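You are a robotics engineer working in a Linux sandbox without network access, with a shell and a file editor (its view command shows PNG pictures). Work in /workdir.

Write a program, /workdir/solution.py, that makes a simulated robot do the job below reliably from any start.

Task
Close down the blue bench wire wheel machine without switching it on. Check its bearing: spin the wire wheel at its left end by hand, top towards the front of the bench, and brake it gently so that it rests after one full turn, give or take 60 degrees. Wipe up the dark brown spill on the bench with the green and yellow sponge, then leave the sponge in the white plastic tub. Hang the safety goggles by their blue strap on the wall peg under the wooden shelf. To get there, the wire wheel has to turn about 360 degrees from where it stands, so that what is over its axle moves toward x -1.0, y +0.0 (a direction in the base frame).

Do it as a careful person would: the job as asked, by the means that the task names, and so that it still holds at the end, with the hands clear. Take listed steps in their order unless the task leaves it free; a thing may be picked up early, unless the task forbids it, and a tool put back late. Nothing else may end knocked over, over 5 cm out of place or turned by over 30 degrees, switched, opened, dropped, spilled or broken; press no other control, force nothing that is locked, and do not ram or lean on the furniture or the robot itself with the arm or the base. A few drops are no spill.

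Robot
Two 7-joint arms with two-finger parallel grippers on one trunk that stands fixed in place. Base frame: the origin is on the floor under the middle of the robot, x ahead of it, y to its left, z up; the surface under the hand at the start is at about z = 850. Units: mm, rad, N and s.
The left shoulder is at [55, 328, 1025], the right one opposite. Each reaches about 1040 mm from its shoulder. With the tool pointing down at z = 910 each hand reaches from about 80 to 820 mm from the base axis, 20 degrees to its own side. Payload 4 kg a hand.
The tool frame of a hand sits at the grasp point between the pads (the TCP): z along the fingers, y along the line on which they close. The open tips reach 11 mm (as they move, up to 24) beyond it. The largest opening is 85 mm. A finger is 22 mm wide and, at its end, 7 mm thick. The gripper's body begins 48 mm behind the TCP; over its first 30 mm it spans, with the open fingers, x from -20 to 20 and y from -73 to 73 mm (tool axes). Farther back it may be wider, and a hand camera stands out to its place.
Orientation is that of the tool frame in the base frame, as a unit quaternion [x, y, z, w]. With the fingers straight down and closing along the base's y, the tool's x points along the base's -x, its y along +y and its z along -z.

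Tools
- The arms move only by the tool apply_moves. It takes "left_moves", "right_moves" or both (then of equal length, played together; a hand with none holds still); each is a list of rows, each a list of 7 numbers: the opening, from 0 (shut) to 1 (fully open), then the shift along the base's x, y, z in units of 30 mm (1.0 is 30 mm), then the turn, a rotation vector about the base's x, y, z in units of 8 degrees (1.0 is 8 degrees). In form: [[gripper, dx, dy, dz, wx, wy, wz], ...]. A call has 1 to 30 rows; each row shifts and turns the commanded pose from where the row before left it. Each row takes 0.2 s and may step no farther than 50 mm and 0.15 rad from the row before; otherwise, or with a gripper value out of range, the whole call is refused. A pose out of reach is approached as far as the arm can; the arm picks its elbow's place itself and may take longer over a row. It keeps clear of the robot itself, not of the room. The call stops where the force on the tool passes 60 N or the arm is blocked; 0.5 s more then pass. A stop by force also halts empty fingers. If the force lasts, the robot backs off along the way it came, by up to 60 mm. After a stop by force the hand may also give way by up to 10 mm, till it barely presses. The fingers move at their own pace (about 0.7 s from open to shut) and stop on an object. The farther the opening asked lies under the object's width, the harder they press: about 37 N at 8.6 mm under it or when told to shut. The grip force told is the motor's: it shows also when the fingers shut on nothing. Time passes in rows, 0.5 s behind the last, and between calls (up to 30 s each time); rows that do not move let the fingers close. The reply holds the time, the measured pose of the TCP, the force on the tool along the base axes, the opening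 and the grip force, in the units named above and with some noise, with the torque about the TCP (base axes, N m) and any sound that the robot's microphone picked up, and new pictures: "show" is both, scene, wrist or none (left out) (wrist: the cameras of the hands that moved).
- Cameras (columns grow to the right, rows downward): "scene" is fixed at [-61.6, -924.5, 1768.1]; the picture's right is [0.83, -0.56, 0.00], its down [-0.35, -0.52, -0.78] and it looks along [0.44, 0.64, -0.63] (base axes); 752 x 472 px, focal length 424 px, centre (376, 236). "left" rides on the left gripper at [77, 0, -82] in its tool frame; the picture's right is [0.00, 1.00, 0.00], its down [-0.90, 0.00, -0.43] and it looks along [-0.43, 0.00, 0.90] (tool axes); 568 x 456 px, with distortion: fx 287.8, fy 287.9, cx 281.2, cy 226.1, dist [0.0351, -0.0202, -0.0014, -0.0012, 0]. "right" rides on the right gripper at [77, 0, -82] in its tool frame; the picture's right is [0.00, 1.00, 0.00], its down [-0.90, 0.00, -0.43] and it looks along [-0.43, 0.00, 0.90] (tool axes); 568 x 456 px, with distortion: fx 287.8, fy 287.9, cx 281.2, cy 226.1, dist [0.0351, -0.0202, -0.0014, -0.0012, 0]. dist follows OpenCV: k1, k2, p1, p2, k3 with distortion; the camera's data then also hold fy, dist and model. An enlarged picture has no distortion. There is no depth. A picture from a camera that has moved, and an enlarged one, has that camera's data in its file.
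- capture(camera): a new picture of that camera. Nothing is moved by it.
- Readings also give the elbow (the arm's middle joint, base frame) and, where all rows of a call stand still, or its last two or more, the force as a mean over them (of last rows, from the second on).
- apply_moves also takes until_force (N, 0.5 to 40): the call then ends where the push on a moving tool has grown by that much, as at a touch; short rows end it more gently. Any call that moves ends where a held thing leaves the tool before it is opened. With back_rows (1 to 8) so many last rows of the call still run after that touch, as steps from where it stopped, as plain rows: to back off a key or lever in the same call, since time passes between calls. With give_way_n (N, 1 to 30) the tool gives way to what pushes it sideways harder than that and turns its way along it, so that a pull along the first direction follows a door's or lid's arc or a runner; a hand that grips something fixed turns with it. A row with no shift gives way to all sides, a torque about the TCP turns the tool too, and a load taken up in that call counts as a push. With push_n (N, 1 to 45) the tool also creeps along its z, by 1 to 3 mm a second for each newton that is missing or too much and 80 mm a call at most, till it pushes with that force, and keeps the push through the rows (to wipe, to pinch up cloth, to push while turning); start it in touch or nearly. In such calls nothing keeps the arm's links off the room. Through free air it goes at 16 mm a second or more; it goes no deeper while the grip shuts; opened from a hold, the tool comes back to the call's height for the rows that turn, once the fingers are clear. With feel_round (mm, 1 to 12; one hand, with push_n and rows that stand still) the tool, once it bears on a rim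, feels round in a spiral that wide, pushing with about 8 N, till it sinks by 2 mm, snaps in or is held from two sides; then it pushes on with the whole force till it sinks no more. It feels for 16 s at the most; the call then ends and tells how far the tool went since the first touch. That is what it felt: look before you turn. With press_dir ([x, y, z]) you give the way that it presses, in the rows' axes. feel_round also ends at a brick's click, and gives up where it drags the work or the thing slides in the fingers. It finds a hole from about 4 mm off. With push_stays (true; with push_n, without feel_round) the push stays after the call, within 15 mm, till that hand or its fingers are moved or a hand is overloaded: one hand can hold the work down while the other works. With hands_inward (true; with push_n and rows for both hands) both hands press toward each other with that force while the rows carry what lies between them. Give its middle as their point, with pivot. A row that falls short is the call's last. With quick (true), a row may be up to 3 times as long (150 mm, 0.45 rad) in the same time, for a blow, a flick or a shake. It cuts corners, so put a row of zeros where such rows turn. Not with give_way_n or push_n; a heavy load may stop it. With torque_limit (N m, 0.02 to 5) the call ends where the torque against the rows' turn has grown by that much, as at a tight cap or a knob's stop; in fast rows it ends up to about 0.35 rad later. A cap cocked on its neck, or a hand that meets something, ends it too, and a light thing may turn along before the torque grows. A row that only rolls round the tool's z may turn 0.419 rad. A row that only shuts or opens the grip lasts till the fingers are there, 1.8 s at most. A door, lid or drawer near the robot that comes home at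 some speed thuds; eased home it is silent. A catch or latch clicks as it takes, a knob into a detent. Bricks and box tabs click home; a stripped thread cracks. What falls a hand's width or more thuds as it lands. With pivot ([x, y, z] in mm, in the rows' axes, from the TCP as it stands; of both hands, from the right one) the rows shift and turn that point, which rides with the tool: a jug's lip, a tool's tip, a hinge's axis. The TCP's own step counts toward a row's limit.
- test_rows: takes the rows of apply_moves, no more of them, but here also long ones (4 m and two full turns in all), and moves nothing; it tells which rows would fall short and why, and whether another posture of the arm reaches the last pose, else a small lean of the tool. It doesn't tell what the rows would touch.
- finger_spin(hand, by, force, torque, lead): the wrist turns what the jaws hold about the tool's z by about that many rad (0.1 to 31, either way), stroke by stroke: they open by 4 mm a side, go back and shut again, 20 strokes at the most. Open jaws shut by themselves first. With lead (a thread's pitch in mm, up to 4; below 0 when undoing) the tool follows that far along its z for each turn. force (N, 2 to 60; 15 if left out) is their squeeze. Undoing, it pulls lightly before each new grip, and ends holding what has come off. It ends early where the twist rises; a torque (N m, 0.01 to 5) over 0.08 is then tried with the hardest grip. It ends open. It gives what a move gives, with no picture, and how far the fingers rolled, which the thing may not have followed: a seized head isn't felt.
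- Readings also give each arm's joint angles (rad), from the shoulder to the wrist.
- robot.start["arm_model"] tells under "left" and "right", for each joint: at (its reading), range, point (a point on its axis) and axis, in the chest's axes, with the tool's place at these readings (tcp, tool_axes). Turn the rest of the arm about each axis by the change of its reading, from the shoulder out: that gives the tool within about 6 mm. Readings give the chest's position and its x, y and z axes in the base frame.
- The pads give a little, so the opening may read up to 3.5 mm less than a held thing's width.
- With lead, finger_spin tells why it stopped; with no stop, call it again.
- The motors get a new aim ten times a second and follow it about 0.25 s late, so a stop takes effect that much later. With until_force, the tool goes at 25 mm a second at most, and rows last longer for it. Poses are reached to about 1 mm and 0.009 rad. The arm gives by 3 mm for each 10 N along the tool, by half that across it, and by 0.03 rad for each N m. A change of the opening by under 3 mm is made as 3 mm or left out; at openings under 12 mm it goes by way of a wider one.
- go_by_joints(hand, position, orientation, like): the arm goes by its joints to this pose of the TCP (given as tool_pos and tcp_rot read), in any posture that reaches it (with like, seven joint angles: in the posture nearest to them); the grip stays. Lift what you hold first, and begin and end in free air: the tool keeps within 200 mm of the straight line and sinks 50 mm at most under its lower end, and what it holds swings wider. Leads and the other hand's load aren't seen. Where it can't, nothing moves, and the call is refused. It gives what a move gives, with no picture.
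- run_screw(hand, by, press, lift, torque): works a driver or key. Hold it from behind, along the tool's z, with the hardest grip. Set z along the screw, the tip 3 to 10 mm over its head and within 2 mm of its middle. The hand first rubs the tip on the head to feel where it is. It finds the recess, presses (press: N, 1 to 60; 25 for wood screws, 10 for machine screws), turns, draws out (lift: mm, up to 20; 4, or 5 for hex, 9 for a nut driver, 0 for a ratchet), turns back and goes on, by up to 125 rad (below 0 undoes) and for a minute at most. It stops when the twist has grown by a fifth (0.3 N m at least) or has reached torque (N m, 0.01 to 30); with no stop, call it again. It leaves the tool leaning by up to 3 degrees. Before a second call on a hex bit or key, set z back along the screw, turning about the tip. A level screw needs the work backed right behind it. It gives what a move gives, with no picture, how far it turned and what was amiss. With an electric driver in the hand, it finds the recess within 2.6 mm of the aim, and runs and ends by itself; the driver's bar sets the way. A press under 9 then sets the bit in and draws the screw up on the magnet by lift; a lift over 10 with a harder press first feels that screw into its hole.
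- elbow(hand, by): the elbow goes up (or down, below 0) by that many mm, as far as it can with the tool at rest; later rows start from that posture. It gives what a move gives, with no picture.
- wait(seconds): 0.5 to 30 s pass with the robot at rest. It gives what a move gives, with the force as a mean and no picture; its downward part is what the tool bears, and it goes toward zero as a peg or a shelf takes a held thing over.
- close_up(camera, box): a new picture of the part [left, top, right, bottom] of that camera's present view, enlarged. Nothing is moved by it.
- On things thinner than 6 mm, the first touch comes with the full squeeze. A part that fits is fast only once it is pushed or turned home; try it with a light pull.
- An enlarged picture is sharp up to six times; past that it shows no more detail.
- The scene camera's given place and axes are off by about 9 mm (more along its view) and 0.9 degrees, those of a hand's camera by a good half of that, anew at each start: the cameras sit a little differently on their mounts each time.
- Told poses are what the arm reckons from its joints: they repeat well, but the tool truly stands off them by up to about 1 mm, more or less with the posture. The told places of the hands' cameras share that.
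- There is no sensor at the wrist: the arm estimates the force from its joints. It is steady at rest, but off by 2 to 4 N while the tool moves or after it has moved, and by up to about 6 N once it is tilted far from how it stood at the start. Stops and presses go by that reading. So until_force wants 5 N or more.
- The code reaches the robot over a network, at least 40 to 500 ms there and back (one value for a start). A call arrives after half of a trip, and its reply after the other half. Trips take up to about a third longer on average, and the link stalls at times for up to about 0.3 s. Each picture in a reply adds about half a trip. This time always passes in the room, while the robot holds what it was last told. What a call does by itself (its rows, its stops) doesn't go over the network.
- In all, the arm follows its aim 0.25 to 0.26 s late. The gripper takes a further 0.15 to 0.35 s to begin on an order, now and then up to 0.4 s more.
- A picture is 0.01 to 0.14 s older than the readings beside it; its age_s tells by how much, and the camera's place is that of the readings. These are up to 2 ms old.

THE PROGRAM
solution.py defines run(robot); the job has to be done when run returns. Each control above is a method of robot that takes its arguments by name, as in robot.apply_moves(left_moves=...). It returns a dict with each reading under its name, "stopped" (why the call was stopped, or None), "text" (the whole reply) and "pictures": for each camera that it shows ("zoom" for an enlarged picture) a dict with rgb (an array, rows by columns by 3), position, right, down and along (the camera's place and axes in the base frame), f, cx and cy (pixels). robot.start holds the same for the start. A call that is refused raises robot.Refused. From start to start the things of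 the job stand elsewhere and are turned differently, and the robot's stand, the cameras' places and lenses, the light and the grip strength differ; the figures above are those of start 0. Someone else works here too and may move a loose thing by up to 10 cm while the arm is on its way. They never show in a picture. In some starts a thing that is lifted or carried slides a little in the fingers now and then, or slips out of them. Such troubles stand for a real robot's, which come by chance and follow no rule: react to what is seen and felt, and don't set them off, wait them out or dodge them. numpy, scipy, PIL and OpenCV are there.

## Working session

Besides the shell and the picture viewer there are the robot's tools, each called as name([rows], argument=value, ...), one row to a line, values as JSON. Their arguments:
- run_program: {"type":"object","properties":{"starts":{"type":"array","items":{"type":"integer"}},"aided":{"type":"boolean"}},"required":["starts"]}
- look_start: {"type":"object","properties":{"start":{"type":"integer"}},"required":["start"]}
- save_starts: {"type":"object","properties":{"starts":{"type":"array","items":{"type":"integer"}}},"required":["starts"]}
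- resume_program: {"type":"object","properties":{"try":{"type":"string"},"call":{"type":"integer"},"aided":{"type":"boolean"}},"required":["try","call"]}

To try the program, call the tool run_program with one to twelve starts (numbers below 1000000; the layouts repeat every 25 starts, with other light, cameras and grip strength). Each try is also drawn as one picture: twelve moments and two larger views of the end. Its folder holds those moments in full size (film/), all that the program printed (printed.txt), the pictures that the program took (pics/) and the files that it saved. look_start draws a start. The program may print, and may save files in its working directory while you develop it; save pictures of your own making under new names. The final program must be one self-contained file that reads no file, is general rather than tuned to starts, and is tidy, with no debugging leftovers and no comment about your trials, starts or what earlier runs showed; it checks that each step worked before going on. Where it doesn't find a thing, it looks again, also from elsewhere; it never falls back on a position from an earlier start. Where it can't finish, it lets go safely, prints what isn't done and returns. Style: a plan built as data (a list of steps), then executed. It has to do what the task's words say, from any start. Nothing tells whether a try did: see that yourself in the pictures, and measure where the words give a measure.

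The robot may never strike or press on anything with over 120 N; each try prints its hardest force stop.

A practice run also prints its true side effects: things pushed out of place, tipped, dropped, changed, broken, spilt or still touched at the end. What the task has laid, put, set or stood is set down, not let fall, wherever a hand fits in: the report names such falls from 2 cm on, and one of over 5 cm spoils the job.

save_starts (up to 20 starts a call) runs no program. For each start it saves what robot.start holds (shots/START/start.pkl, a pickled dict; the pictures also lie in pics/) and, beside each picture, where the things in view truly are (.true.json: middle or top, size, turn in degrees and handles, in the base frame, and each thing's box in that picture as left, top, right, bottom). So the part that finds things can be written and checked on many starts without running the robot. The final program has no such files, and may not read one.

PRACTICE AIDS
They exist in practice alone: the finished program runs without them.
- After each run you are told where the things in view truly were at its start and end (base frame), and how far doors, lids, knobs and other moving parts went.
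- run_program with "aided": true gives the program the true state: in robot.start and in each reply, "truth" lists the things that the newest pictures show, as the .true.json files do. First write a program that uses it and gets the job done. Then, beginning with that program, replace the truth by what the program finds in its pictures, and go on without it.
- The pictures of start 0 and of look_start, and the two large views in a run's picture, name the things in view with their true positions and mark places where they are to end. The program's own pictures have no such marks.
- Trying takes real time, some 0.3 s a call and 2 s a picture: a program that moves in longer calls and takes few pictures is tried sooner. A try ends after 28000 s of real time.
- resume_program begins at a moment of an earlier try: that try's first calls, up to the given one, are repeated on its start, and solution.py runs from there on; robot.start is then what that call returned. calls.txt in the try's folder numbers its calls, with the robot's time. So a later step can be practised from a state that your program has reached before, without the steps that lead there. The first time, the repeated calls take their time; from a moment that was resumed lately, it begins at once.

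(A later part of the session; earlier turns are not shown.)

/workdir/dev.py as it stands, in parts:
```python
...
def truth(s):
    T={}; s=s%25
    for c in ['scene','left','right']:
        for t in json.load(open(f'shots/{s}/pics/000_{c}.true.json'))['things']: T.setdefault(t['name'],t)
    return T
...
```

```bash
cd /workdir && cat src/a_base.py
```

```text
"""Close down the bench wire wheel machine.

The robot spins the wire wheel through one turn and brakes it, wipes up the
spill, leaves the sponge in the tub and hangs the goggles on the wall peg.
All places come from the hand cameras and from touch.  Units are mm, rad, N
and s, in the base frame, unless a name or a comment says otherwise.
"""
from collections import namedtuple

import cv2
import numpy as np
from scipy.optimize import least_squares
from scipy.spatial import cKDTree
from scipy.spatial.transform import Rotation

X, Y, Z = np.eye(3)
BENCH = 850.0               # height of the bench top
CLEAR = 1230.0              # the hands travel at this height, above all on the bench
FULL_OPENING = 85.0
TIP_REACH = 24.0            # shut finger tips, beyond the TCP
TIP_HALF_WIDTH = 11.0
CAMERA_PLACE = np.array([77.0, 0.0, -82.0])


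class Trouble(Exception):
    """A step did not work out; it may be tried again."""


# ---------------------------------------------------------------- geometry

class Pose(namedtuple("Pose", "p R")):
    """A place and a rotation matrix."""

    def apply(self, points):
        return np.asarray(points, float) @ self.R.T + self.p

    def times(self, other):
        return Pose(self.apply(other.p), self.R @ other.R)

    def inverse(self):
        return Pose(-self.R.T @ self.p, self.R.T)

    def shifted(self, by):
        return Pose(self.p + by, self.R)

    def at_height(self, z):
        return Pose(np.array([self.p[0], self.p[1], z]), self.R)

    def near(self, other, distance, angle):
        return norm(self.p - other.p) < distance and norm(turn_between(self.R, other.R)) < angle


def norm(vector):
    return float(np.linalg.norm(vector))


def unit(vector):
    return np.asarray(vector, float) / norm(vector)


def turn(vector):
    return Rotation.from_rotvec(vector).as_matrix()


def turn_between(start, end):
    return Rotation.from_matrix(end @ start.T).as_rotvec()


def axes(z, x):
    """The rotation with this z axis whose x axis lies nearest to x."""
    z = unit(z)
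    x = unit(x - z * (x @ z))
    return np.column_stack([x, np.cross(z, x), z])


def pointing(place, yaw=0.0, pitch=0.0):
    """A tool pose: fingers down, camera toward yaw, then raised toward it by pitch (degrees)."""
    rotation = turn(Z * np.radians(yaw)) @ turn(-Y * np.radians(pitch)) @ axes(-Z, X)
    return Pose(np.array(place, float), rotation)


def with_camera_at(eye, yaw, pitch):
    pose = pointing(eye, yaw, pitch)
    return pose.shifted(-pose.R @ CAMERA_PLACE)


def lying(x, y, yaw):
    """The pose of a thing that stands on the bench."""
    return Pose(np.array([x, y, BENCH]), turn(Z * yaw))


def heading(vector):
    return float(np.arctan2(vector[1], vector[0]))


def box(xs, ys, zs):
    return np.array([[x, y, z] for x in xs for y in ys for z in zs], float)


def meeting_point(origins, directions):
    """The point nearest to all these rays."""
    across = [np.eye(3) - np.outer(unit(d), unit(d)) for d in directions]
    return np.linalg.solve(sum(across), sum(m @ o for m, o in zip(across, origins)))


# ---------------------------------------------------------------- pictures

def disc(size):
    size = int(size) | 1
    return cv2.getStructuringElement(cv2.MORPH_ELLIPSE, (size, size))


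def grown(mask, size):
    return cv2.dilate(mask.astype(np.uint8), disc(size)) > 0


def opened(mask, size):
    return cv2.morphologyEx(mask.astype(np.uint8), cv2.MORPH_OPEN, disc(size)) > 0


def closed(mask, size):
    return cv2.morphologyEx(mask.astype(np.uint8), cv2.MORPH_CLOSE, disc(size)) > 0


def blobs(mask, least):
    """The pixels (column, row) of each patch of at least so many pixels, largest first."""
    _, labels, stats, _ = cv2.connectedComponentsWithStats(mask.astype(np.uint8))
    areas = stats[1:, cv2.CC_STAT_AREA]
    return [np.argwhere(labels == i + 1)[:, ::-1].astype(float)
            for i in np.argsort(-areas) if areas[i] >= least]


class View:
    """A hand camera's picture; mount corrects the camera's told place and axes."""

    def __init__(self, picture, tool, opening, mount):
        self.picture, self.tool, self.opening = picture, tool, opening
        self.rgb = np.asarray(picture["rgb"])
        told = np.column_stack([picture["right"], picture["down"], picture["along"]])
        self.eye = np.asarray(picture["position"]) + told @ mount[:3]
        self.axes = told @ turn(mount[3:])
        self.focal = np.array([picture["f"], picture.get("fy", picture["f"])], float)
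        self.centre = np.array([picture["cx"], picture["cy"]], float)
        self.lens = np.zeros(5) if picture.get("dist") is None else np.asarray(picture["dist"], float)
        self._hsv = None

    def remounted(self, mount):
        return View(self.picture, self.tool, self.opening, mount)

    def project(self, points):
        """Pixels of the points; those far out of view land far outside the picture."""
        local = (np.asarray(points, float) - self.eye) @ self.axes
        depth = np.maximum(local[..., 2], 5.0)
        x, y = local[..., 0] / depth, local[..., 1] / depth
        k1, k2, p1, p2, k3 = self.lens
        r2 = np.minimum(x * x + y * y, 2.0)
        gain = 1 + r2 * (k1 + r2 * (k2 + r2 * k3))
        bent = np.stack([x * gain + 2 * p1 * x * y + p2 * (r2 + 2 * x * x),
                         y * gain + 2 * p2 * x * y + p1 * (r2 + 2 * y * y)], -1)
        return bent * self.focal + self.centre

    def rays(self, pixels):
        flat = (np.asarray(pixels, float).reshape(-1, 1, 2) - self.centre) / self.focal
        flat = cv2.undistortPoints(flat, np.eye(3), self.lens).reshape(-1, 2)
        return np.column_stack([flat, np.ones(len(flat))]) @ self.axes.T

    def on_plane(self, pixels, level, axis=2):
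        rays = self.rays(pixels)
        return self.eye + rays * ((level - self.eye[axis]) / rays[:, axis])[:, None]

    def sample(self, image, points, outside=0):
        """The image's values at a two-dimensional grid of points."""
        at = self.project(points).astype(np.float32)
        return cv2.remap(image.astype(np.float32), at[..., 0], at[..., 1], cv2.INTER_LINEAR,
                         borderValue=(outside,) * 3)

    def scale(self, point):
        """Millimetres to a pixel at this point."""
        return max((np.asarray(point) - self.eye) @ self.axes[:, 2], 20.0) / self.focal[0]

    def colour(self, hue=(0, 360), saturation=(0, 1), value=(0, 1)):
        """Mask of the pixels in these ranges; the hue is in degrees and may start below 0."""
        if self._hsv is None:
            smooth = cv2.GaussianBlur(self.rgb.astype(np.float32) / 255, (0, 0), 0.7)
            self._hsv = cv2.cvtColor(smooth, cv2.COLOR_RGB2HSV)
        h, s, v = np.moveaxis(self._hsv, 2, 0)
        return (((h - hue[0]) % 360 <= hue[1] - hue[0]) & (s >= saturation[0])
                & (s <= saturation[1] + 1e-3) & (v >= value[0]) & (v <= value[1] + 1e-3))

    def outline(self, points):
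        """Mask of the convex body round the points."""
        mask = np.zeros(self.rgb.shape[:2], np.uint8)
        hull = cv2.convexHull(np.clip(self.project(points), -5000, 5000).astype(np.int32))
        return cv2.fillConvexPoly(mask, hull, 1) > 0

    def fingers(self):
        """Mask of what the hand's own fingers hide."""
        half = self.opening / 2
        tip = TIP_REACH + 1 - 13 * (self.opening / FULL_OPENING) ** 2
        parts = [box((-22, 22), (-75, 75), (-65, -45))]
        for side in (-1, 1):
            parts.append(np.vstack([box((-13, 13), (side * (half - 1), side * (half + 10)), (-25, tip)),
                                    box((-15, 15), (side * half, side * (half + 22)), (-22,))]))
            parts.append(np.vstack([box((-21, 21), (side * (half - 1), side * (half + 28)), (-18,)),
                                    box((-21, 21), (side * 5, side * (half + 32)), (-55,))]))
        return grown(np.any([self.outline(self.tool.apply(part)) for part in parts], 0), 7)


def bench_grid(low, high, pitch, height=BENCH):
    xs, ys = np.meshgrid(np.arange(low[0], high[0], pitch), np.arange(low[1], high[1], pitch),
                         indexing="ij")
    return np.dstack([xs, ys, np.full(xs.shape, height)])


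def bench_matches(first, second, reach):
    """Pixels at which two views show the same bits of the bench's grain."""
    pitch, half = 1.5, 16
    grid = bench_grid((150, -800), (850, 800), pitch)
    grain, seen = [], []
    for view in (first, second):
        light = np.log(view.sample(view.rgb.sum(2), grid) + 30)
        grain.append(cv2.GaussianBlur(light, (0, 0), 1) - cv2.GaussianBlur(light, (0, 0), 6))
        hidden = view.sample(view.fingers(), grid, outside=1) > 0
        seen.append(cv2.dilate(hidden.astype(np.uint8), np.ones((2 * half + 9,) * 2)) == 0)
    rim = half + reach
    pairs = []
    for i in range(rim, grid.shape[0] - rim, half):
        for j in range(rim, grid.shape[1] - rim, half):
            if not (seen[0][i, j] and seen[1][i, j]):
                continue
            score = cv2.matchTemplate(grain[1][i - rim:i + rim + 1, j - rim:j + rim + 1],
                                      grain[0][i - half:i + half + 1, j - half:j + half + 1],
                                      cv2.TM_CCOEFF_NORMED)
            u, v = np.unravel_index(score.argmax(), score.shape)
            if score[u, v] < 0.7 or min(u, v) < 1 or max(u, v) >= 2 * reach:
                continue
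            before = np.array([score[u - 1, v], score[u, v - 1]])
            after = np.array([score[u + 1, v], score[u, v + 1]])
            bend = 2 * score[u, v] - before - after
            if bend.min() > 0.02:
                shift = (np.array([u, v]) - reach + (after - before) / (2 * bend)) * pitch
                pairs.append((grid[i, j], grid[i, j] + [*shift, 0]))
    pairs = np.reshape(pairs, (-1, 2, 3))
    return first.project(pairs[:, 0]), second.project(pairs[:, 1])


def find_mount(views):
    """The correction to a camera's mount that makes its views of the bench agree."""
    spread = np.array([4, 4, 4, 0.007, 0.007, 0.007])
    guess = np.zeros(6)
    for reach in (18, 5):
        views = [view.remounted(guess * spread) for view in views]
        matches = [(i, j, *bench_matches(views[i], views[j], reach))
                   for i in range(len(views)) for j in range(i)]
        matches = [match for match in matches if len(match[2]) >= 5]

        def gaps(trial):
            seen = [view.remounted(trial * spread) for view in views]
            return np.concatenate([0.5 * trial] + [
                (seen[i].on_plane(a, BENCH) - seen[j].on_plane(b, BENCH))[:, :2].ravel()
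                for i, j, a, b in matches])

        for softness in (3.0, 0.7):
            guess = least_squares(gaps, guess, loss="cauchy", f_scale=softness).x
    return guess * spread
```

```bash
cd /workdir && cat src/b_hand.py && cat dev.py mont.py mm.py && ls runs && cat solution.py | head -80
```

```text
# ---------------------------------------------------------------- arms

class Arm:
    """The kinematics of one arm, from the robot's own model of it."""

    def __init__(self, start, name):
        model = start["arm_model"][name]
        chest = Pose(np.array(start["chest position"], float), np.array(start["chest axes"], float).T)
        self.rest = np.array(model["at"])
        self.low, self.high = np.array(model["range"]).T
        self.points = chest.apply(model["point"])
        self.axes = np.array([unit(chest.R @ axis) for axis in model["axis"]])
        tool_axes = Rotation.from_matrix(chest.R @ np.array(model["tool_axes"]).T).as_matrix()
        self.tool = Pose(chest.apply(model["tcp"]), tool_axes)
        self.hand_length = norm(self.tool.p - self.points[5])

    def forward(self, joints):
        """The tool's pose, and each joint's point and axis."""
        link = Pose(np.zeros(3), np.eye(3))
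        points, directions = [], []
        for rotation, point, axis in zip(turn(self.axes * (joints - self.rest)[:, None]),
                                         self.points, self.axes):
            points.append(link.apply(point))
            directions.append(link.R @ axis)
            link = link.times(Pose(point - rotation @ point, rotation))
        return link.times(self.tool), np.array(points), np.array(directions)

    def solve(self, pose, seed):
        """Joint angles near the seed for this pose, clear of their limits, or None."""
        joints = np.array(seed, float)
        for count in range(45):
            tool, points, directions = self.forward(joints)
            miss = np.concatenate([(pose.p - tool.p) / 300, turn_between(tool.R, pose.R)])
            if count > 25 and norm(miss) < 0.004:
                return joints
            jacobian = np.vstack([np.cross(directions, tool.p - points).T / 300, directions.T])
            inverse = jacobian.T @ np.linalg.inv(jacobian @ jacobian.T + 1e-3 * np.eye(6))
            step = inverse @ miss
            if count < 20:
                step += (np.eye(7) - inverse @ jacobian)[:, 2] * (seed[2] - joints[2]) * 0.8
            step /= max(1.0, np.abs(step).max() / 0.4)
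            joints = np.clip(joints + step, self.low + 0.15, self.high - 0.15)
        return None

    def posture(self, pose):
        """Joint angles for this pose with the elbow up and the wrist least twisted, or None."""
        wrist = pose.p - pose.R[:, 2] * self.hand_length
        swivel = heading(wrist - self.points[0]) * self.axes[0][2]
        found = []
        for bend in (1.0, -1.0):
            seed = np.array([swivel, 0.5, 0.0, 1.5, 0.0, bend, 0.0])
            tool = self.forward(seed)[0]
            roll = np.arctan2(pose.R[:, 0] @ tool.R[:, 1], pose.R[:, 0] @ tool.R[:, 0])
            seed[6] = -roll
            joints = self.solve(pose, seed)
            if joints is not None and abs(joints[2]) < 0.8:
                found.append(joints)
        return min(found, key=twist, default=None)


def twist(joints):
    return 2 * joints[2] ** 2 + joints[4] ** 2 + 0.3 * joints[6] ** 2


class Hand:
    """One arm with its gripper and its camera."""

    def __init__(self, robot, name, readings):
        self.robot, self.name, self.readings = robot, name, readings
        self.side = 1 if name == "left" else -1
        self.arm = Arm(robot.start, name)
        self.mount = np.zeros(6)
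        self.asked = FULL_OPENING
        self.holds = None

    def reading(self, what):
        return self.readings[f"{self.name}_{what}"]

    @property
    def pose(self):
        return Pose(np.array(self.reading("tool_pos"), float),
                    Rotation.from_quat(self.reading("tcp_rot")).as_matrix())

    def reaches(self, *poses):
        return all(self.arm.posture(pose) is not None for pose in poses)

    def _call(self, tool, may_stop=False, **arguments):
        try:
            reply = getattr(self.robot, tool)(**arguments)
        except self.robot.Refused as refusal:
            raise Trouble(f"{tool} was refused: {refusal}") from None
        self.readings.update(reply)
        if reply["stopped"] and not may_stop:
            raise Trouble(f"the {self.name} hand was stopped: {reply['stopped']}")
        return reply

    def _view(self, picture):
        return View(picture, self.pose, self.reading("gripper_width"), self.mount)

    def first_view(self):
        return self._view(self.robot.start["pictures"][self.name])

    def look(self):
        return self._view(self.robot.capture(camera=self.name)["pictures"][self.name])

    def look_closer(self, frame):
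        return self._view(self.robot.close_up(camera=self.name, box=frame)["pictures"]["zoom"])

    def play(self, shifts, turns=None, **options):
        """Run one row for each shift (and turn).  Tells whether a touch ended the rows."""
        turns = np.zeros((len(shifts), 3)) if turns is None else turns
        rows = [[self.asked / FULL_OPENING, *map(float, np.asarray(shift) / 30),
                 *map(float, np.degrees(rotation) / 8)] for shift, rotation in zip(shifts, turns)]
        for first in range(0, len(rows), 30):
            reply = self._call("apply_moves", may_stop="until_force" in options, **options,
                               **{f"{self.name}_moves": rows[first:first + 30]})
            if reply["stopped"]:
                return True
        return False

    def line(self, pose, step=40.0, **options):
        here = self.pose
        shift, rotation = pose.p - here.p, turn_between(here.R, pose.R)
        count = int(np.ceil(max(norm(shift) / step, norm(rotation) / 0.12, 1)))
        return self.play([shift / count] * count, [rotation / count] * count, **options)

    def feel(self, pose, force=6.0):
        """Creep toward the pose.  Tells whether the hand met something on the way."""
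        return self.line(pose, step=4.0, until_force=force)

    def go(self, pose):
        """Take the TCP straight to the pose, into the arm's best posture there."""
        goal = self.arm.posture(pose)
        if goal is None:
            raise Trouble(f"the {self.name} hand cannot reach {np.round(pose.p)}")
        start, here = np.array(self.reading("joint angles")), self.pose
        change = np.abs(goal - start)
        if change[4:].max() < 0.6 and change.max() < 1.0:
            self.line(pose)
        else:
            legs = int(np.ceil(max(change[[1, 3, 5]].max() / 0.8, change[4] / 1.2,
                                   norm(pose.p - here.p) / 350, 1)))
            for part in np.arange(1, legs) / legs:
                blend = start + part * (goal - start)
                free = self.arm.forward(blend)[0]
                on_line = Pose(here.p + part * (pose.p - here.p), free.R)
                joints = self.arm.solve(on_line, blend)
                self._go_by_joints(*((free, blend) if joints is None else (on_line, joints)))
            self._go_by_joints(pose, goal)
        if not self.pose.near(pose, 6.0, 0.06):
            raise Trouble(f"the {self.name} hand fell short of {np.round(pose.p)}")

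    def _go_by_joints(self, pose, joints):
        self._call("go_by_joints", hand=self.name, position=pose.p.tolist(), like=joints.tolist(),
                   orientation=Rotation.from_matrix(pose.R).as_quat().tolist())

    def set_opening(self, opening):
        self.asked = opening
        self.play([np.zeros(3)])

    def rise(self, height):
        """Go straight up, if the hand is lower."""
        if self.pose.p[2] < height - 5:
            self.line(self.pose.at_height(height))

    def park(self):
        self.go(pointing([310, 480 * self.side, CLEAR - 30], yaw=30 * self.side))


import json,glob,cv2,numpy as np
def truth(s):
    T={}; s=s%25
    for c in ['scene','left','right']:
        for t in json.load(open(f'shots/{s}/pics/000_{c}.true.json'))['things']: T.setdefault(t['name'],t)
    return T
def loadpic(f):
    p={k:(np.array(v) if isinstance(v,list) else v) for k,v in json.load(open(f[:-4]+'.json')).items()}
    p['rgb']=cv2.imread(f)[:,:,::-1].copy(); return p
import pickle,sys,numpy as np,cv2
def mont(ims,cols,scale=1.0):
    ims=[cv2.resize(i,None,fx=scale,fy=scale,interpolation=cv2.INTER_AREA if scale<1 else cv2.INTER_CUBIC) for i in ims]
    h=max(i.shape[0] for i in ims);w=max(i.shape[1] for i in ims)
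    rows=(len(ims)+cols-1)//cols
    M=np.zeros((rows*h,cols*w,3),np.uint8)
    for k,i in enumerate(ims):
        M[k//cols*h:k//cols*h+i.shape[0],k%cols*w:k%cols*w+i.shape[1]]=i
    return M
if __name__=='__main__':
    cam=sys.argv[1]; ss=[int(a) for a in sys.argv[4:]]
    ims=[]
    for s in ss:
        im=pickle.load(open(f'shots/{s}/start.pkl','rb'))['pictures'][cam]['rgb'][:,:,::-1].copy()
        cv2.putText(im,str(s),(5,25),0,0.9,(0,255,255),2)
        ims.append(im)
    cv2.imwrite('v/m.png',mont(ims,int(sys.argv[2]),float(sys.argv[3])))
import sys,cv2
from mont import mont
cv2.imwrite('v/m.png',mont([cv2.imread(f) for f in sys.argv[3:]],int(sys.argv[1]),float(sys.argv[2])))
002_start1
004_start0
005_start0
006_start0
007_start0
008_start0
009_start11
009_start12
009_start16
009_start3
import numpy as np, cv2, pickle, time
from scipy.spatial.transform import Rotation as Rot
np.set_printoptions(precision=1,suppress=True,linewidth=200)
def unit(v):
    v=np.asarray(v,float); return v/np.linalg.norm(v)
def frame(z,x):
    z=unit(z); x=np.asarray(x,float); x=unit(x-z*(x@z)); return np.column_stack([x,np.cross(z,x),z])
DOWN=frame([0,0,-1],[-1,0,0])
CAM_AT=np.array([77.,0,-82])
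def look_pose(eye,target,up):
    """tool pose with camera at eye looking at target, tool x roughly towards up"""
    a=unit(np.subtract(target,eye)); u=np.asarray(up,float); u=unit(u-a*(u@a))
    c,s=0.902,0.432
    z=c*a+s*u; x=c*u-s*a
    R=frame(z,x)
    return np.asarray(eye,float)-R@CAM_AT,R
class Bot:
    def __init__(s,robot):
        s.r=robot; s.last=robot.start; s.grip={'left':1.0,'right':1.0}; s.n=0
    def pose(s,h):
        return np.array(s.last[h+'_tool_pos'],float),Rot.from_quat(s.last[h+'_tcp_rot']).as_matrix()
    def call(s,name,**k):
        out=getattr(s.r,name)(**k)
        if 'left_tool_pos' in out: s.last=out
        return out
    def rows(s,h,p,R,grip=None,step=45.,turn=0.14,frm=None):
        p0,R0=frm or s.pose(h)
        if R is None: R=R0
        if grip is not None: s.grip[h]=grip
        d=np.asarray(p,float)-p0; w=Rot.from_matrix(R@R0.T).as_rotvec()
        n=int(max(1,np.ceil(np.linalg.norm(d)/step),np.ceil(np.linalg.norm(w)/turn)))
        return [[float(s.grip[h]),*map(float,d/n/30),*map(float,np.degrees(w)/n/8)] for _ in range(n)]
    def play(s,h,rows,**k):
        for i in range(0,len(rows),30):
            out=s.call('apply_moves',**{h+'_moves':rows[i:i+30]},**k)
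            if out['stopped']: print('STOPPED',out['stopped']); break
        return out
    def move(s,h,p,R=None,grip=None,step=45.,turn=0.14,**k):
        out=s.play(h,s.rows(h,p,R,grip,step,turn),**k)
        q,Q=s.pose(h)
        print('move',h,np.asarray(p),'err',q-p,'ang',0 if R is None else round(np.degrees(Rot.from_matrix(Q@R.T).magnitude()),1),'F',out[h+'_contact_force'],'w',out[h+'_gripper_width'],'t',out['time_s'],'q',out[h+'_joint angles'])
        return out
    def snap(s,cam,name,box=None):
        out=s.call('capture',camera=cam) if box is None else s.call('close_up',camera=cam,box=[int(b) for b in box])
        pic=out['pictures'][cam if box is None else 'zoom']
        pickle.dump({'pic':pic,'truth':out.get('truth'),'last':{k:v for k,v in s.last.items() if k!='pictures'}},open(name+'.pkl','wb'))
        cv2.imwrite(name+'.png',pic['rgb'][:,:,::-1])
        return pic
def thing(out,name):
    t=out['truth']; t=t['things'] if isinstance(t,dict) else t
    for x in t:
        if x['name']==name: return x
class Arm:
    def __init__(s,start,h):
        m=start['arm_model'][h]
        A=np.array(start['chest axes'],float).T; o=np.array(start['chest position'],float)
        s.at=np.array(m['at']); s.lo,s.hi=np.array(m['range']).T
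        s.pt=np.array(m['point'])@A.T+o; s.ax=np.array(m['axis'])@A.T
        s.ax/=np.linalg.norm(s.ax,axis=1)[:,None]
        s.tcp=A@np.array(m['tcp'])+o; s.R=Rot.from_matrix(A@np.array(m['tool_axes']).T).as_matrix()
    def fk(s,q):
        turns=Rot.from_rotvec(s.ax*(q-s.at)[:,None]).as_matrix()
        R=np.eye(3); t=np.zeros(3); P=[];X=[]
        for T,p,a in zip(turns,s.pt,s.ax):
            P.append(R@p+t); X.append(R@a)
            t=t+R@(p-T@p); R=R@T
        return R@s.tcp+t,R@s.R,np.array(P),np.array(X)
    def ik(s,p,R,q0,pref=None,iters=60,margin=0.08):
        q=np.array(q0,float)
        for i in range(iters):
            fp,fR,P,X=s.fk(q)
            e=np.r_[(p-fp)/300,Rot.from_matrix(R@fR.T).as_rotvec()]
            J=np.vstack([np.cross(X,fp-P).T/300,X.T])
            Ji=J.T@np.linalg.inv(J@J.T+1e-3*np.eye(6))
            dq=Ji@e
            if pref is not None and i<iters-12:
                dq+=(np.eye(7)-Ji@J)@(pref-q)*0.4
            dq*=min(1,0.4/max(1e-9,np.abs(dq).max()))
            q=np.clip(q+dq,s.lo+margin,s.hi-margin)
            if np.abs(dq).max()<1e-4: break
```

```bash
cd /workdir && ls runs/009_start11/pics runs/004_start0 runs/005_start0 runs/008_start0 && python mm.py 4 0.8 $(ls runs/009_start11/pics/*_right.png | head -4) $(ls runs/009_start11/pics/*_left.png | head -4) && python - <<'E'
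from dev import *
import json
for k,t in truth(11).items(): print(k, {a:b for a,b in t.items() if a not in('box','name')})
E
```

```text
runs/004_start0:
calls.txt
film
film.png
p_front.pkl
p_front.png
p_front_z.pkl
p_front_z.png
p_side.pkl
p_side.png
p_side_z.pkl
p_side_z.png
pics
printed.txt
solution.py
w_front.pkl
w_front.png
w_front_z.pkl
w_front_z.png
w_obl.pkl
w_obl.png
w_obl_z.pkl
w_obl_z.png
w_side.pkl
w_side.png
w_side_z.pkl
w_side_z.png

runs/005_start0:
calls.txt
film
film.png
g_obl.pkl
g_obl.png
g_top.pkl
g_top.png
l_top.pkl
l_top.png
p_obl.pkl
p_obl.png
p_obl_z.pkl
p_obl_z.png
pics
printed.txt
r_top.pkl
r_top.png
solution.py
w_front.pkl
w_front.png
w_front_z.pkl
w_front_z.png
w_obl.pkl
w_obl.png
w_obl_z.pkl
w_obl_z.png
w_side.pkl
w_side.png
w_side_z.pkl
w_side_z.png

runs/008_start0:
calls.txt
film
film.png
pics
printed.txt
s0.pkl
s0.png
s110.pkl
s110.png
s2.pkl
s2.png
s3.pkl
s3.png
s4.pkl
s4.png
s60.pkl
s60.png
solution.py
sp0.pkl
sp0.png
sp1.pkl
sp1.png
sp2.pkl
sp2.png
t0.pkl
t0.png
t1.pkl
t1.png
t2.pkl
t2.png

runs/009_start11/pics:
000_left.json
000_left.png
000_right.json
000_right.png
000_scene.json
000_scene.png
004_right.json
004_right.png
006_right.json
006_right.png
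009_right.json
009_right.png
014_left.json
014_left.png
016_left.json
016_left.png
019_left.json
019_left.png
022_right.json
022_right.png
024_right.json
024_right.png
028_left.json
028_left.png
029_zoom.json
029_zoom.png
wire wheel {'centre': [650.0, -398.0, 980.0], 'moves': 'turns', 'axis': [0.0, -1.0, 0.0], 'pivot': [650.0, -400.0, 980.0], 'now': 0.0, 'shut_open': [0.0, 360.0]}
sponge {'centre': [209.0, -195.0, 866.0], 'corners': [[257.0, -171.0, 853.0], [205.0, -141.0, 853.0], [161.0, -219.0, 867.0], [213.0, -249.0, 853.0]], 'top_z': 882.0}
plastic tub {'centre': [219.0, -27.0, 873.0], 'size': [165.0, 108.0, 46.0], 'yaw': 8.0, 'tilt': 0, 'foot_top_z': [850.0, 896.0]}
safety goggles {'centre': [289.0, -599.0, 887.0], 'size': [164.0, 159.0, 76.0], 'yaw': 35.0, 'tilt': 1, 'foot_top_z': [849.0, 926.0]}
steel bar {'centre': [440.0, -270.0, 856.0], 'size': [200.0, 25.0, 12.0], 'yaw': -90.0, 'tilt': 0, 'foot_top_z': [850.0, 862.0]}
sanding block {'centre': [480.0, 417.0, 865.0], 'size': [110.0, 62.0, 30.0], 'yaw': -10.0, 'tilt': 0, 'foot_top_z': [850.0, 880.0]}
cross screwdriver {'centre': [580.0, 257.0, 865.0], 'size': [204.0, 34.0, 31.0], 'yaw': -82.0, 'tilt': 0, 'foot_top_z': [850.0, 881.0], 'handles': [[572.0, 313.0, 865.0]]}
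wire wheel switch {'centre': [567.0, -488.0, 885.0], 'handles': [[562.0, -488.0, 885.0]], 'moves': 'turns', 'axis': [0.0, 1.0, 0.0], 'pivot': [582.0, -488.0, 885.0], 'now': -0.0, 'shut_open': [0.0, 35.0]}
tape measure {'centre': [480.0, -83.0, 883.0], 'size': [72.0, 32.0, 67.0], 'yaw': -70.0, 'tilt': 1, 'foot_top_z': [850.0, 917.0]}
hammer {'centre': [480.0, 197.0, 866.0], 'size': [310.0, 106.0, 31.0], 'yaw': -86.0, 'tilt': 0, 'foot_top_z': [850.0, 881.0], 'handles': [[475.0, 267.0, 863.0]]}
washer {'centre': [622.0, -235.0, 865.0], 'size': [24.0, 24.0, 3.0], 'yaw': 128.0, 'tilt': 0, 'foot_top_z': [864.0, 867.0]}
nut {'centre': [615.0, -205.0, 868.0], 'size': [19.0, 16.0, 8.0], 'yaw': -121.0, 'tilt': 0, 'foot_top_z': [864.0, 872.0]}
flat screwdriver {'centre': [640.0, 257.0, 865.0], 'size': [214.0, 34.0, 31.0], 'yaw': -93.0, 'tilt': 0, 'foot_top_z': [850.0, 881.0], 'handles': [[643.0, 317.0, 865.0]]}
bolt {'centre': [648.0, -211.0, 873.0], 'size': [58.0, 20.0, 17.0], 'yaw': 90.0, 'tilt': 0, 'foot_top_z': [864.0, 881.0]}
```

View /workdir/v/m.png

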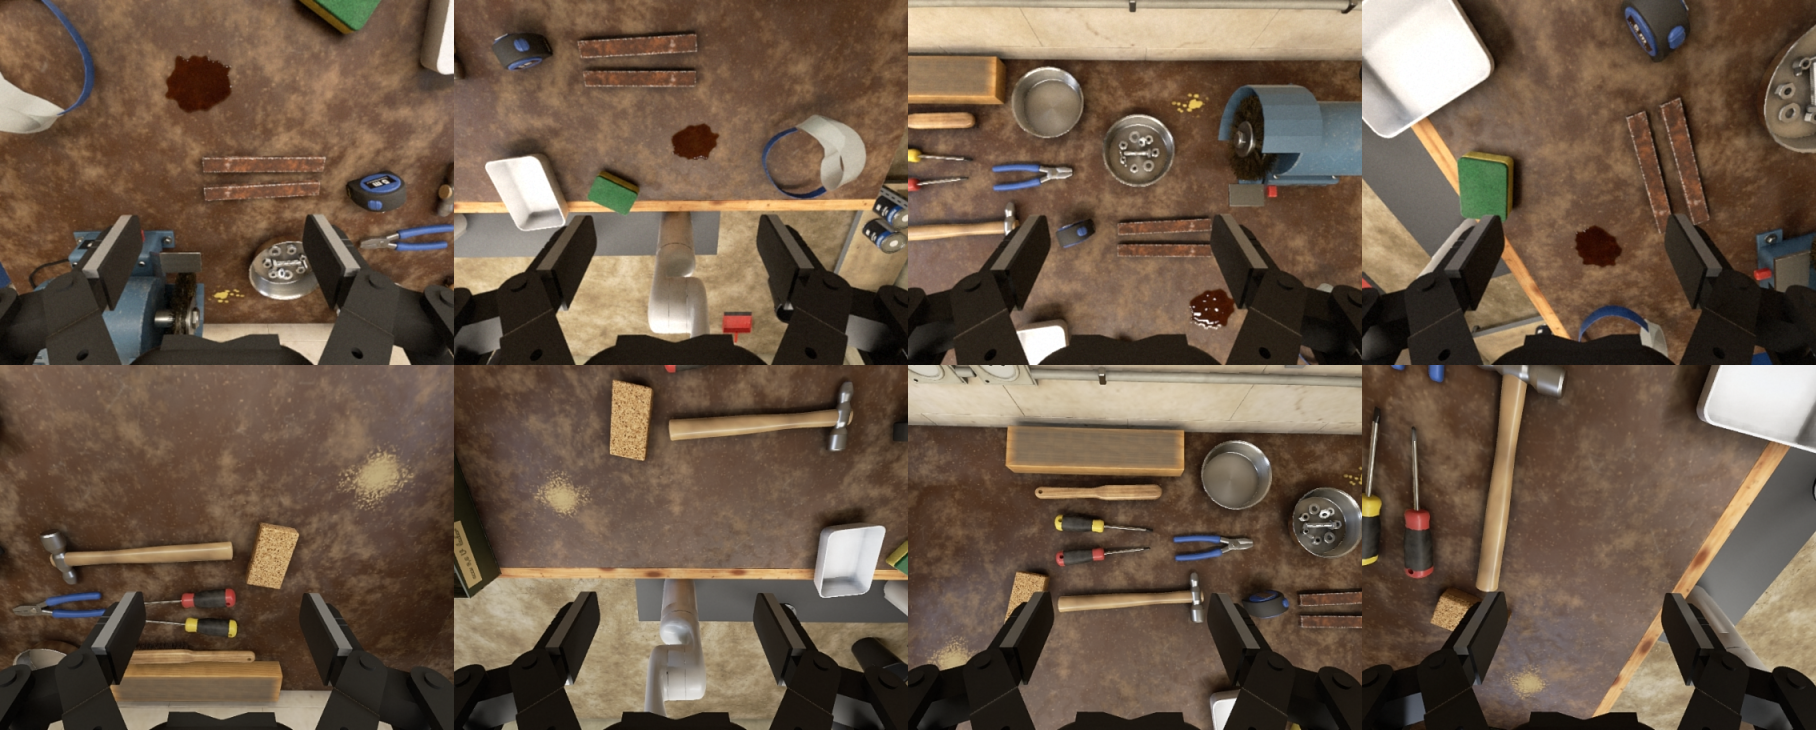

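```bash
cd /workdir && python - <<'E'
from dev import *
for s in range(25):
    T=truth(s)
    def f(n):
        if n not in T: return '      -        '
        t=T[n]; c=t['centre']
        if n=='sponge':
            k=np.array(t['corners']); a=k[1]-k[0]; b=k[2]-k[1]; d=a if np.hypot(*a[:2])>np.hypot(*b[:2]) else b
            y=np.degrees(np.arctan2(d[1],d[0]))%180
        else: y=t.get('yaw',0)
        return f"{c[0]:4.0f},{c[1]:5.0f},{y:5.0f}"
    print(f"{s:2d} W",f('wire wheel'),' S',f('sponge'),' T',f('plastic tub'),' G',f('safety goggles'), [k for k in T if 'spill' in k or 'peg' in k])
E
cat runs/009_start11/solution.py | tail -60; cat runs/009_start11/pics/004_right.json | head -c 900
```

```text
 0 W  700, -348,    0  S  279, -116,   24  T  355,  245,  -82  G  334, -629,   11 ['wall peg']
 1 W  700,  -98,    0  S  277,   80,  134  T  360,  334,  -92  G  528, -339,   58 []
 2 W  800,  -48,    0  S  367,  151,   48  T  404,  359,  157  G  562, -274,   56 []
 3 W  700, -148,    0  S  388,   -2,   29  T  266,  411,  -99  G  587, -465, -154 []
 4 W  800,  -48,    0  S  441,  105,   74  T  411,  311,  165  G  510, -318, -119 []
 5 W  700, -348,    0  S  265, -112,   10  T  254,  285,   86  G  288, -489, -166 []
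 6 W  650, -148,    0  S  192,   19,  112  T  242,  405,  145  G  305, -331,   30 []
 7 W  750, -198,    0  S  308,  -14,   97  T  328,  360, -126  G  497, -407,  -60 []
 8 W  650, -148,    0  S  200,   66,  135  T  245,  378,  141  G  328, -412, -106 ['wall peg']
 9 W  750,  -98,    0  S  379,  112,   96  T  363,  288, -152  G  460, -305,  -97 []
10 W  750, -298,    0  S  342,  -71,  177  T  415,  305,  -65  G  368, -545,  160 []
11 W  650, -398,    0  S  209, -195,   61  T  219,  -27,    8  G  289, -599,   35 []
12 W  850,  -98,    0  S  518,  160,  132  T  435,  367,  -52  G  480, -388,  173 []
13 W  650, -148,    0  S  216,  -16,   71  T  230,  430, -145  G  483, -360,  118 ['wall peg']
14 W  650, -298,    0  S  329,  -15,   81  T  246,  144,  -13  G  372, -450,  173 []
15 W  750, -148,    0  S  321,   58,  153  T  399,  419, -126  G  586, -418,   58 []
16 W  700, -348,    0  S  250, -264,   80  T  325,   31,  101  G  388, -646,  -47 ['wall peg']
17 W  650, -198,    0  S  307,  -41,  107  T  223,  206,   49  G  543, -498, -104 ['wall peg']
18 W  700, -248,    0  S  322,   85,   41  T  351,  259,  156  G  416, -484, -151 []
19 W  700,  -98,    0  S  296,  117,  166  T  297,  399,  -30  G  407, -393,  -47 []
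20 W  800, -248,    0  S  421,  -19,  175  T  370,  381,   54  G  517, -468,  176 []
21 W  850, -198,    0  S  438,  -69,   12  T  419,  257,  123  G  681, -414,   -6 []
22 W  750, -198,    0  S  410,  -42,   77  T  350,  426,  124  G  512, -497,  -14 []
23 W  650,  -98,    0  S  191,   29,  112  T  329,  199,  -90  G  455, -308, -122 []
24 W  750, -198,    0  S  446,  -50,   85  T  418,  437,  115  G  518, -330,  103 []
    def fk(s,q):
        turns=Rot.from_rotvec(s.ax*(q-s.at)[:,None]).as_matrix()
        R=np.eye(3); t=np.zeros(3); P=[];X=[]
        for T,p,a in zip(turns,s.pt,s.ax):
            P.append(R@p+t); X.append(R@a)
            t=t+R@(p-T@p); R=R@T
        return R@s.tcp+t,R@s.R,np.array(P),np.array(X)
    def ik(s,p,R,q0,pref=None,iters=60,margin=0.08):
        q=np.array(q0,float)
        for i in range(iters):
            fp,fR,P,X=s.fk(q)
            e=np.r_[(p-fp)/300,Rot.from_matrix(R@fR.T).as_rotvec()]
            J=np.vstack([np.cross(X,fp-P).T/300,X.T])
            Ji=J.T@np.linalg.inv(J@J.T+1e-3*np.eye(6))
            dq=Ji@e
            if pref is not None and i<iters-12:
                dq+=(np.eye(7)-Ji@J)@(pref-q)*0.4
            dq*=min(1,0.4/max(1e-9,np.abs(dq).max()))
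            q=np.clip(q+dq,s.lo+margin,s.hi-margin)
            if np.abs(dq).max()<1e-4: break
        fp,fR,P,X=s.fk(q)
        return q,np.linalg.norm(p-fp)+300*Rot.from_matrix(R@fR.T).magnitude()
NAT=np.array([0,0.3,0,1.5,0,1.2,0.])
NATDOWN=frame([0,0,-1],[1,0,0])
def goj(b,h,p,R,pref=NAT):
    a=Arm(b.r.start,h) if not hasattr(b,'arms') else b.arms[h]
    p=np.asarray(p,float)
    q0=pref.copy(); sh=a.pt[0]
    q0[0]=np.arctan2(p[1]-sh[1],p[0]-sh[0])*a.ax[0][2]
    q,e=a.ik(p,R,q0,q0)
    print('ik',h,np.round(q,2).tolist(),round(e,1))
    try:
        out=b.call('go_by_joints',hand=h,position=p.tolist(),orientation=Rot.from_matrix(R).as_quat().tolist(),like=q.tolist())
    except b.r.Refused as ex:
        print('REFUSED',ex); return None
    pp,Q=b.pose(h)
    print('goj',h,p,'err',pp-p,'t',out['time_s'],'q',out[h+'_joint angles'],out['stopped'])
    return out
def tiltR(pitch,yaw=0):
    return Rot.from_euler('yz',[-pitch,yaw],degrees=True).as_matrix()@NATDOWN
def run(robot):
    b=Bot(robot); b.arms={h:Arm(robot.start,h) for h in ['left','right']}
    cap=lambda h:robot.capture(camera=h)
    W=thing(robot.start,'wire wheel'); 
    for h,s in [('right',-1),('left',1)]:
        b.move(h,[380,335*s,1230])
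        goj(b,h,[380,335*s,1230],NATDOWN); cap(h)
        b.move(h,[530,200*s,1250],tiltR(30)); out=cap(h); W=W or thing(out,'wire wheel')
        b.move(h,[370,170*s,1080],tiltR(0,-70*s)); cap(h)
        b.move(h,[380,335*s,1230],NATDOWN)
    W=np.array(W['pivot']); P=W+[160,50,324]
    h='right'
    for dy in [60,-120]:
        p,R=look_pose(P+[-300,dy,-20],P+[48,0,0],[0,0,1])
        goj(b,h,p,R); cap(h)
    goj(b,h,[380,-335,1230],NATDOWN)
    h='left'
    p,R=look_pose(W+[-110,350,120],W,[0,0,1])
    goj(b,h,p,R,np.array([0.8,0.9,0,1.6,0,-1.,0])); cap(h)
    robot.close_up(camera=h,box=[206,166,356,286])
{"position": [457.5, -334.6, 1310.9], "right": [-0.0014, -1.0, 0.0041], "down": [-0.9025, 0.003, 0.4307], "along": [-0.4307, -0.0031, -0.9025], "f": 287.8, "cx": 281.2, "cy": 226.1, "fy": 287.9, "dist": [0.0351, -0.0202, -0.0014, -0.0012, 0], "model": "radial", "age_s": 0.063}
```

```bash
cd /workdir && python mm.py 4 0.8 runs/008_start0/{s110,s60,s3,sp0,sp1,sp2,t0,t1}.png runs/005_start0/{g_top,g_obl,p_obl_z,w_side_z}.png
```

```text
(no output)
```

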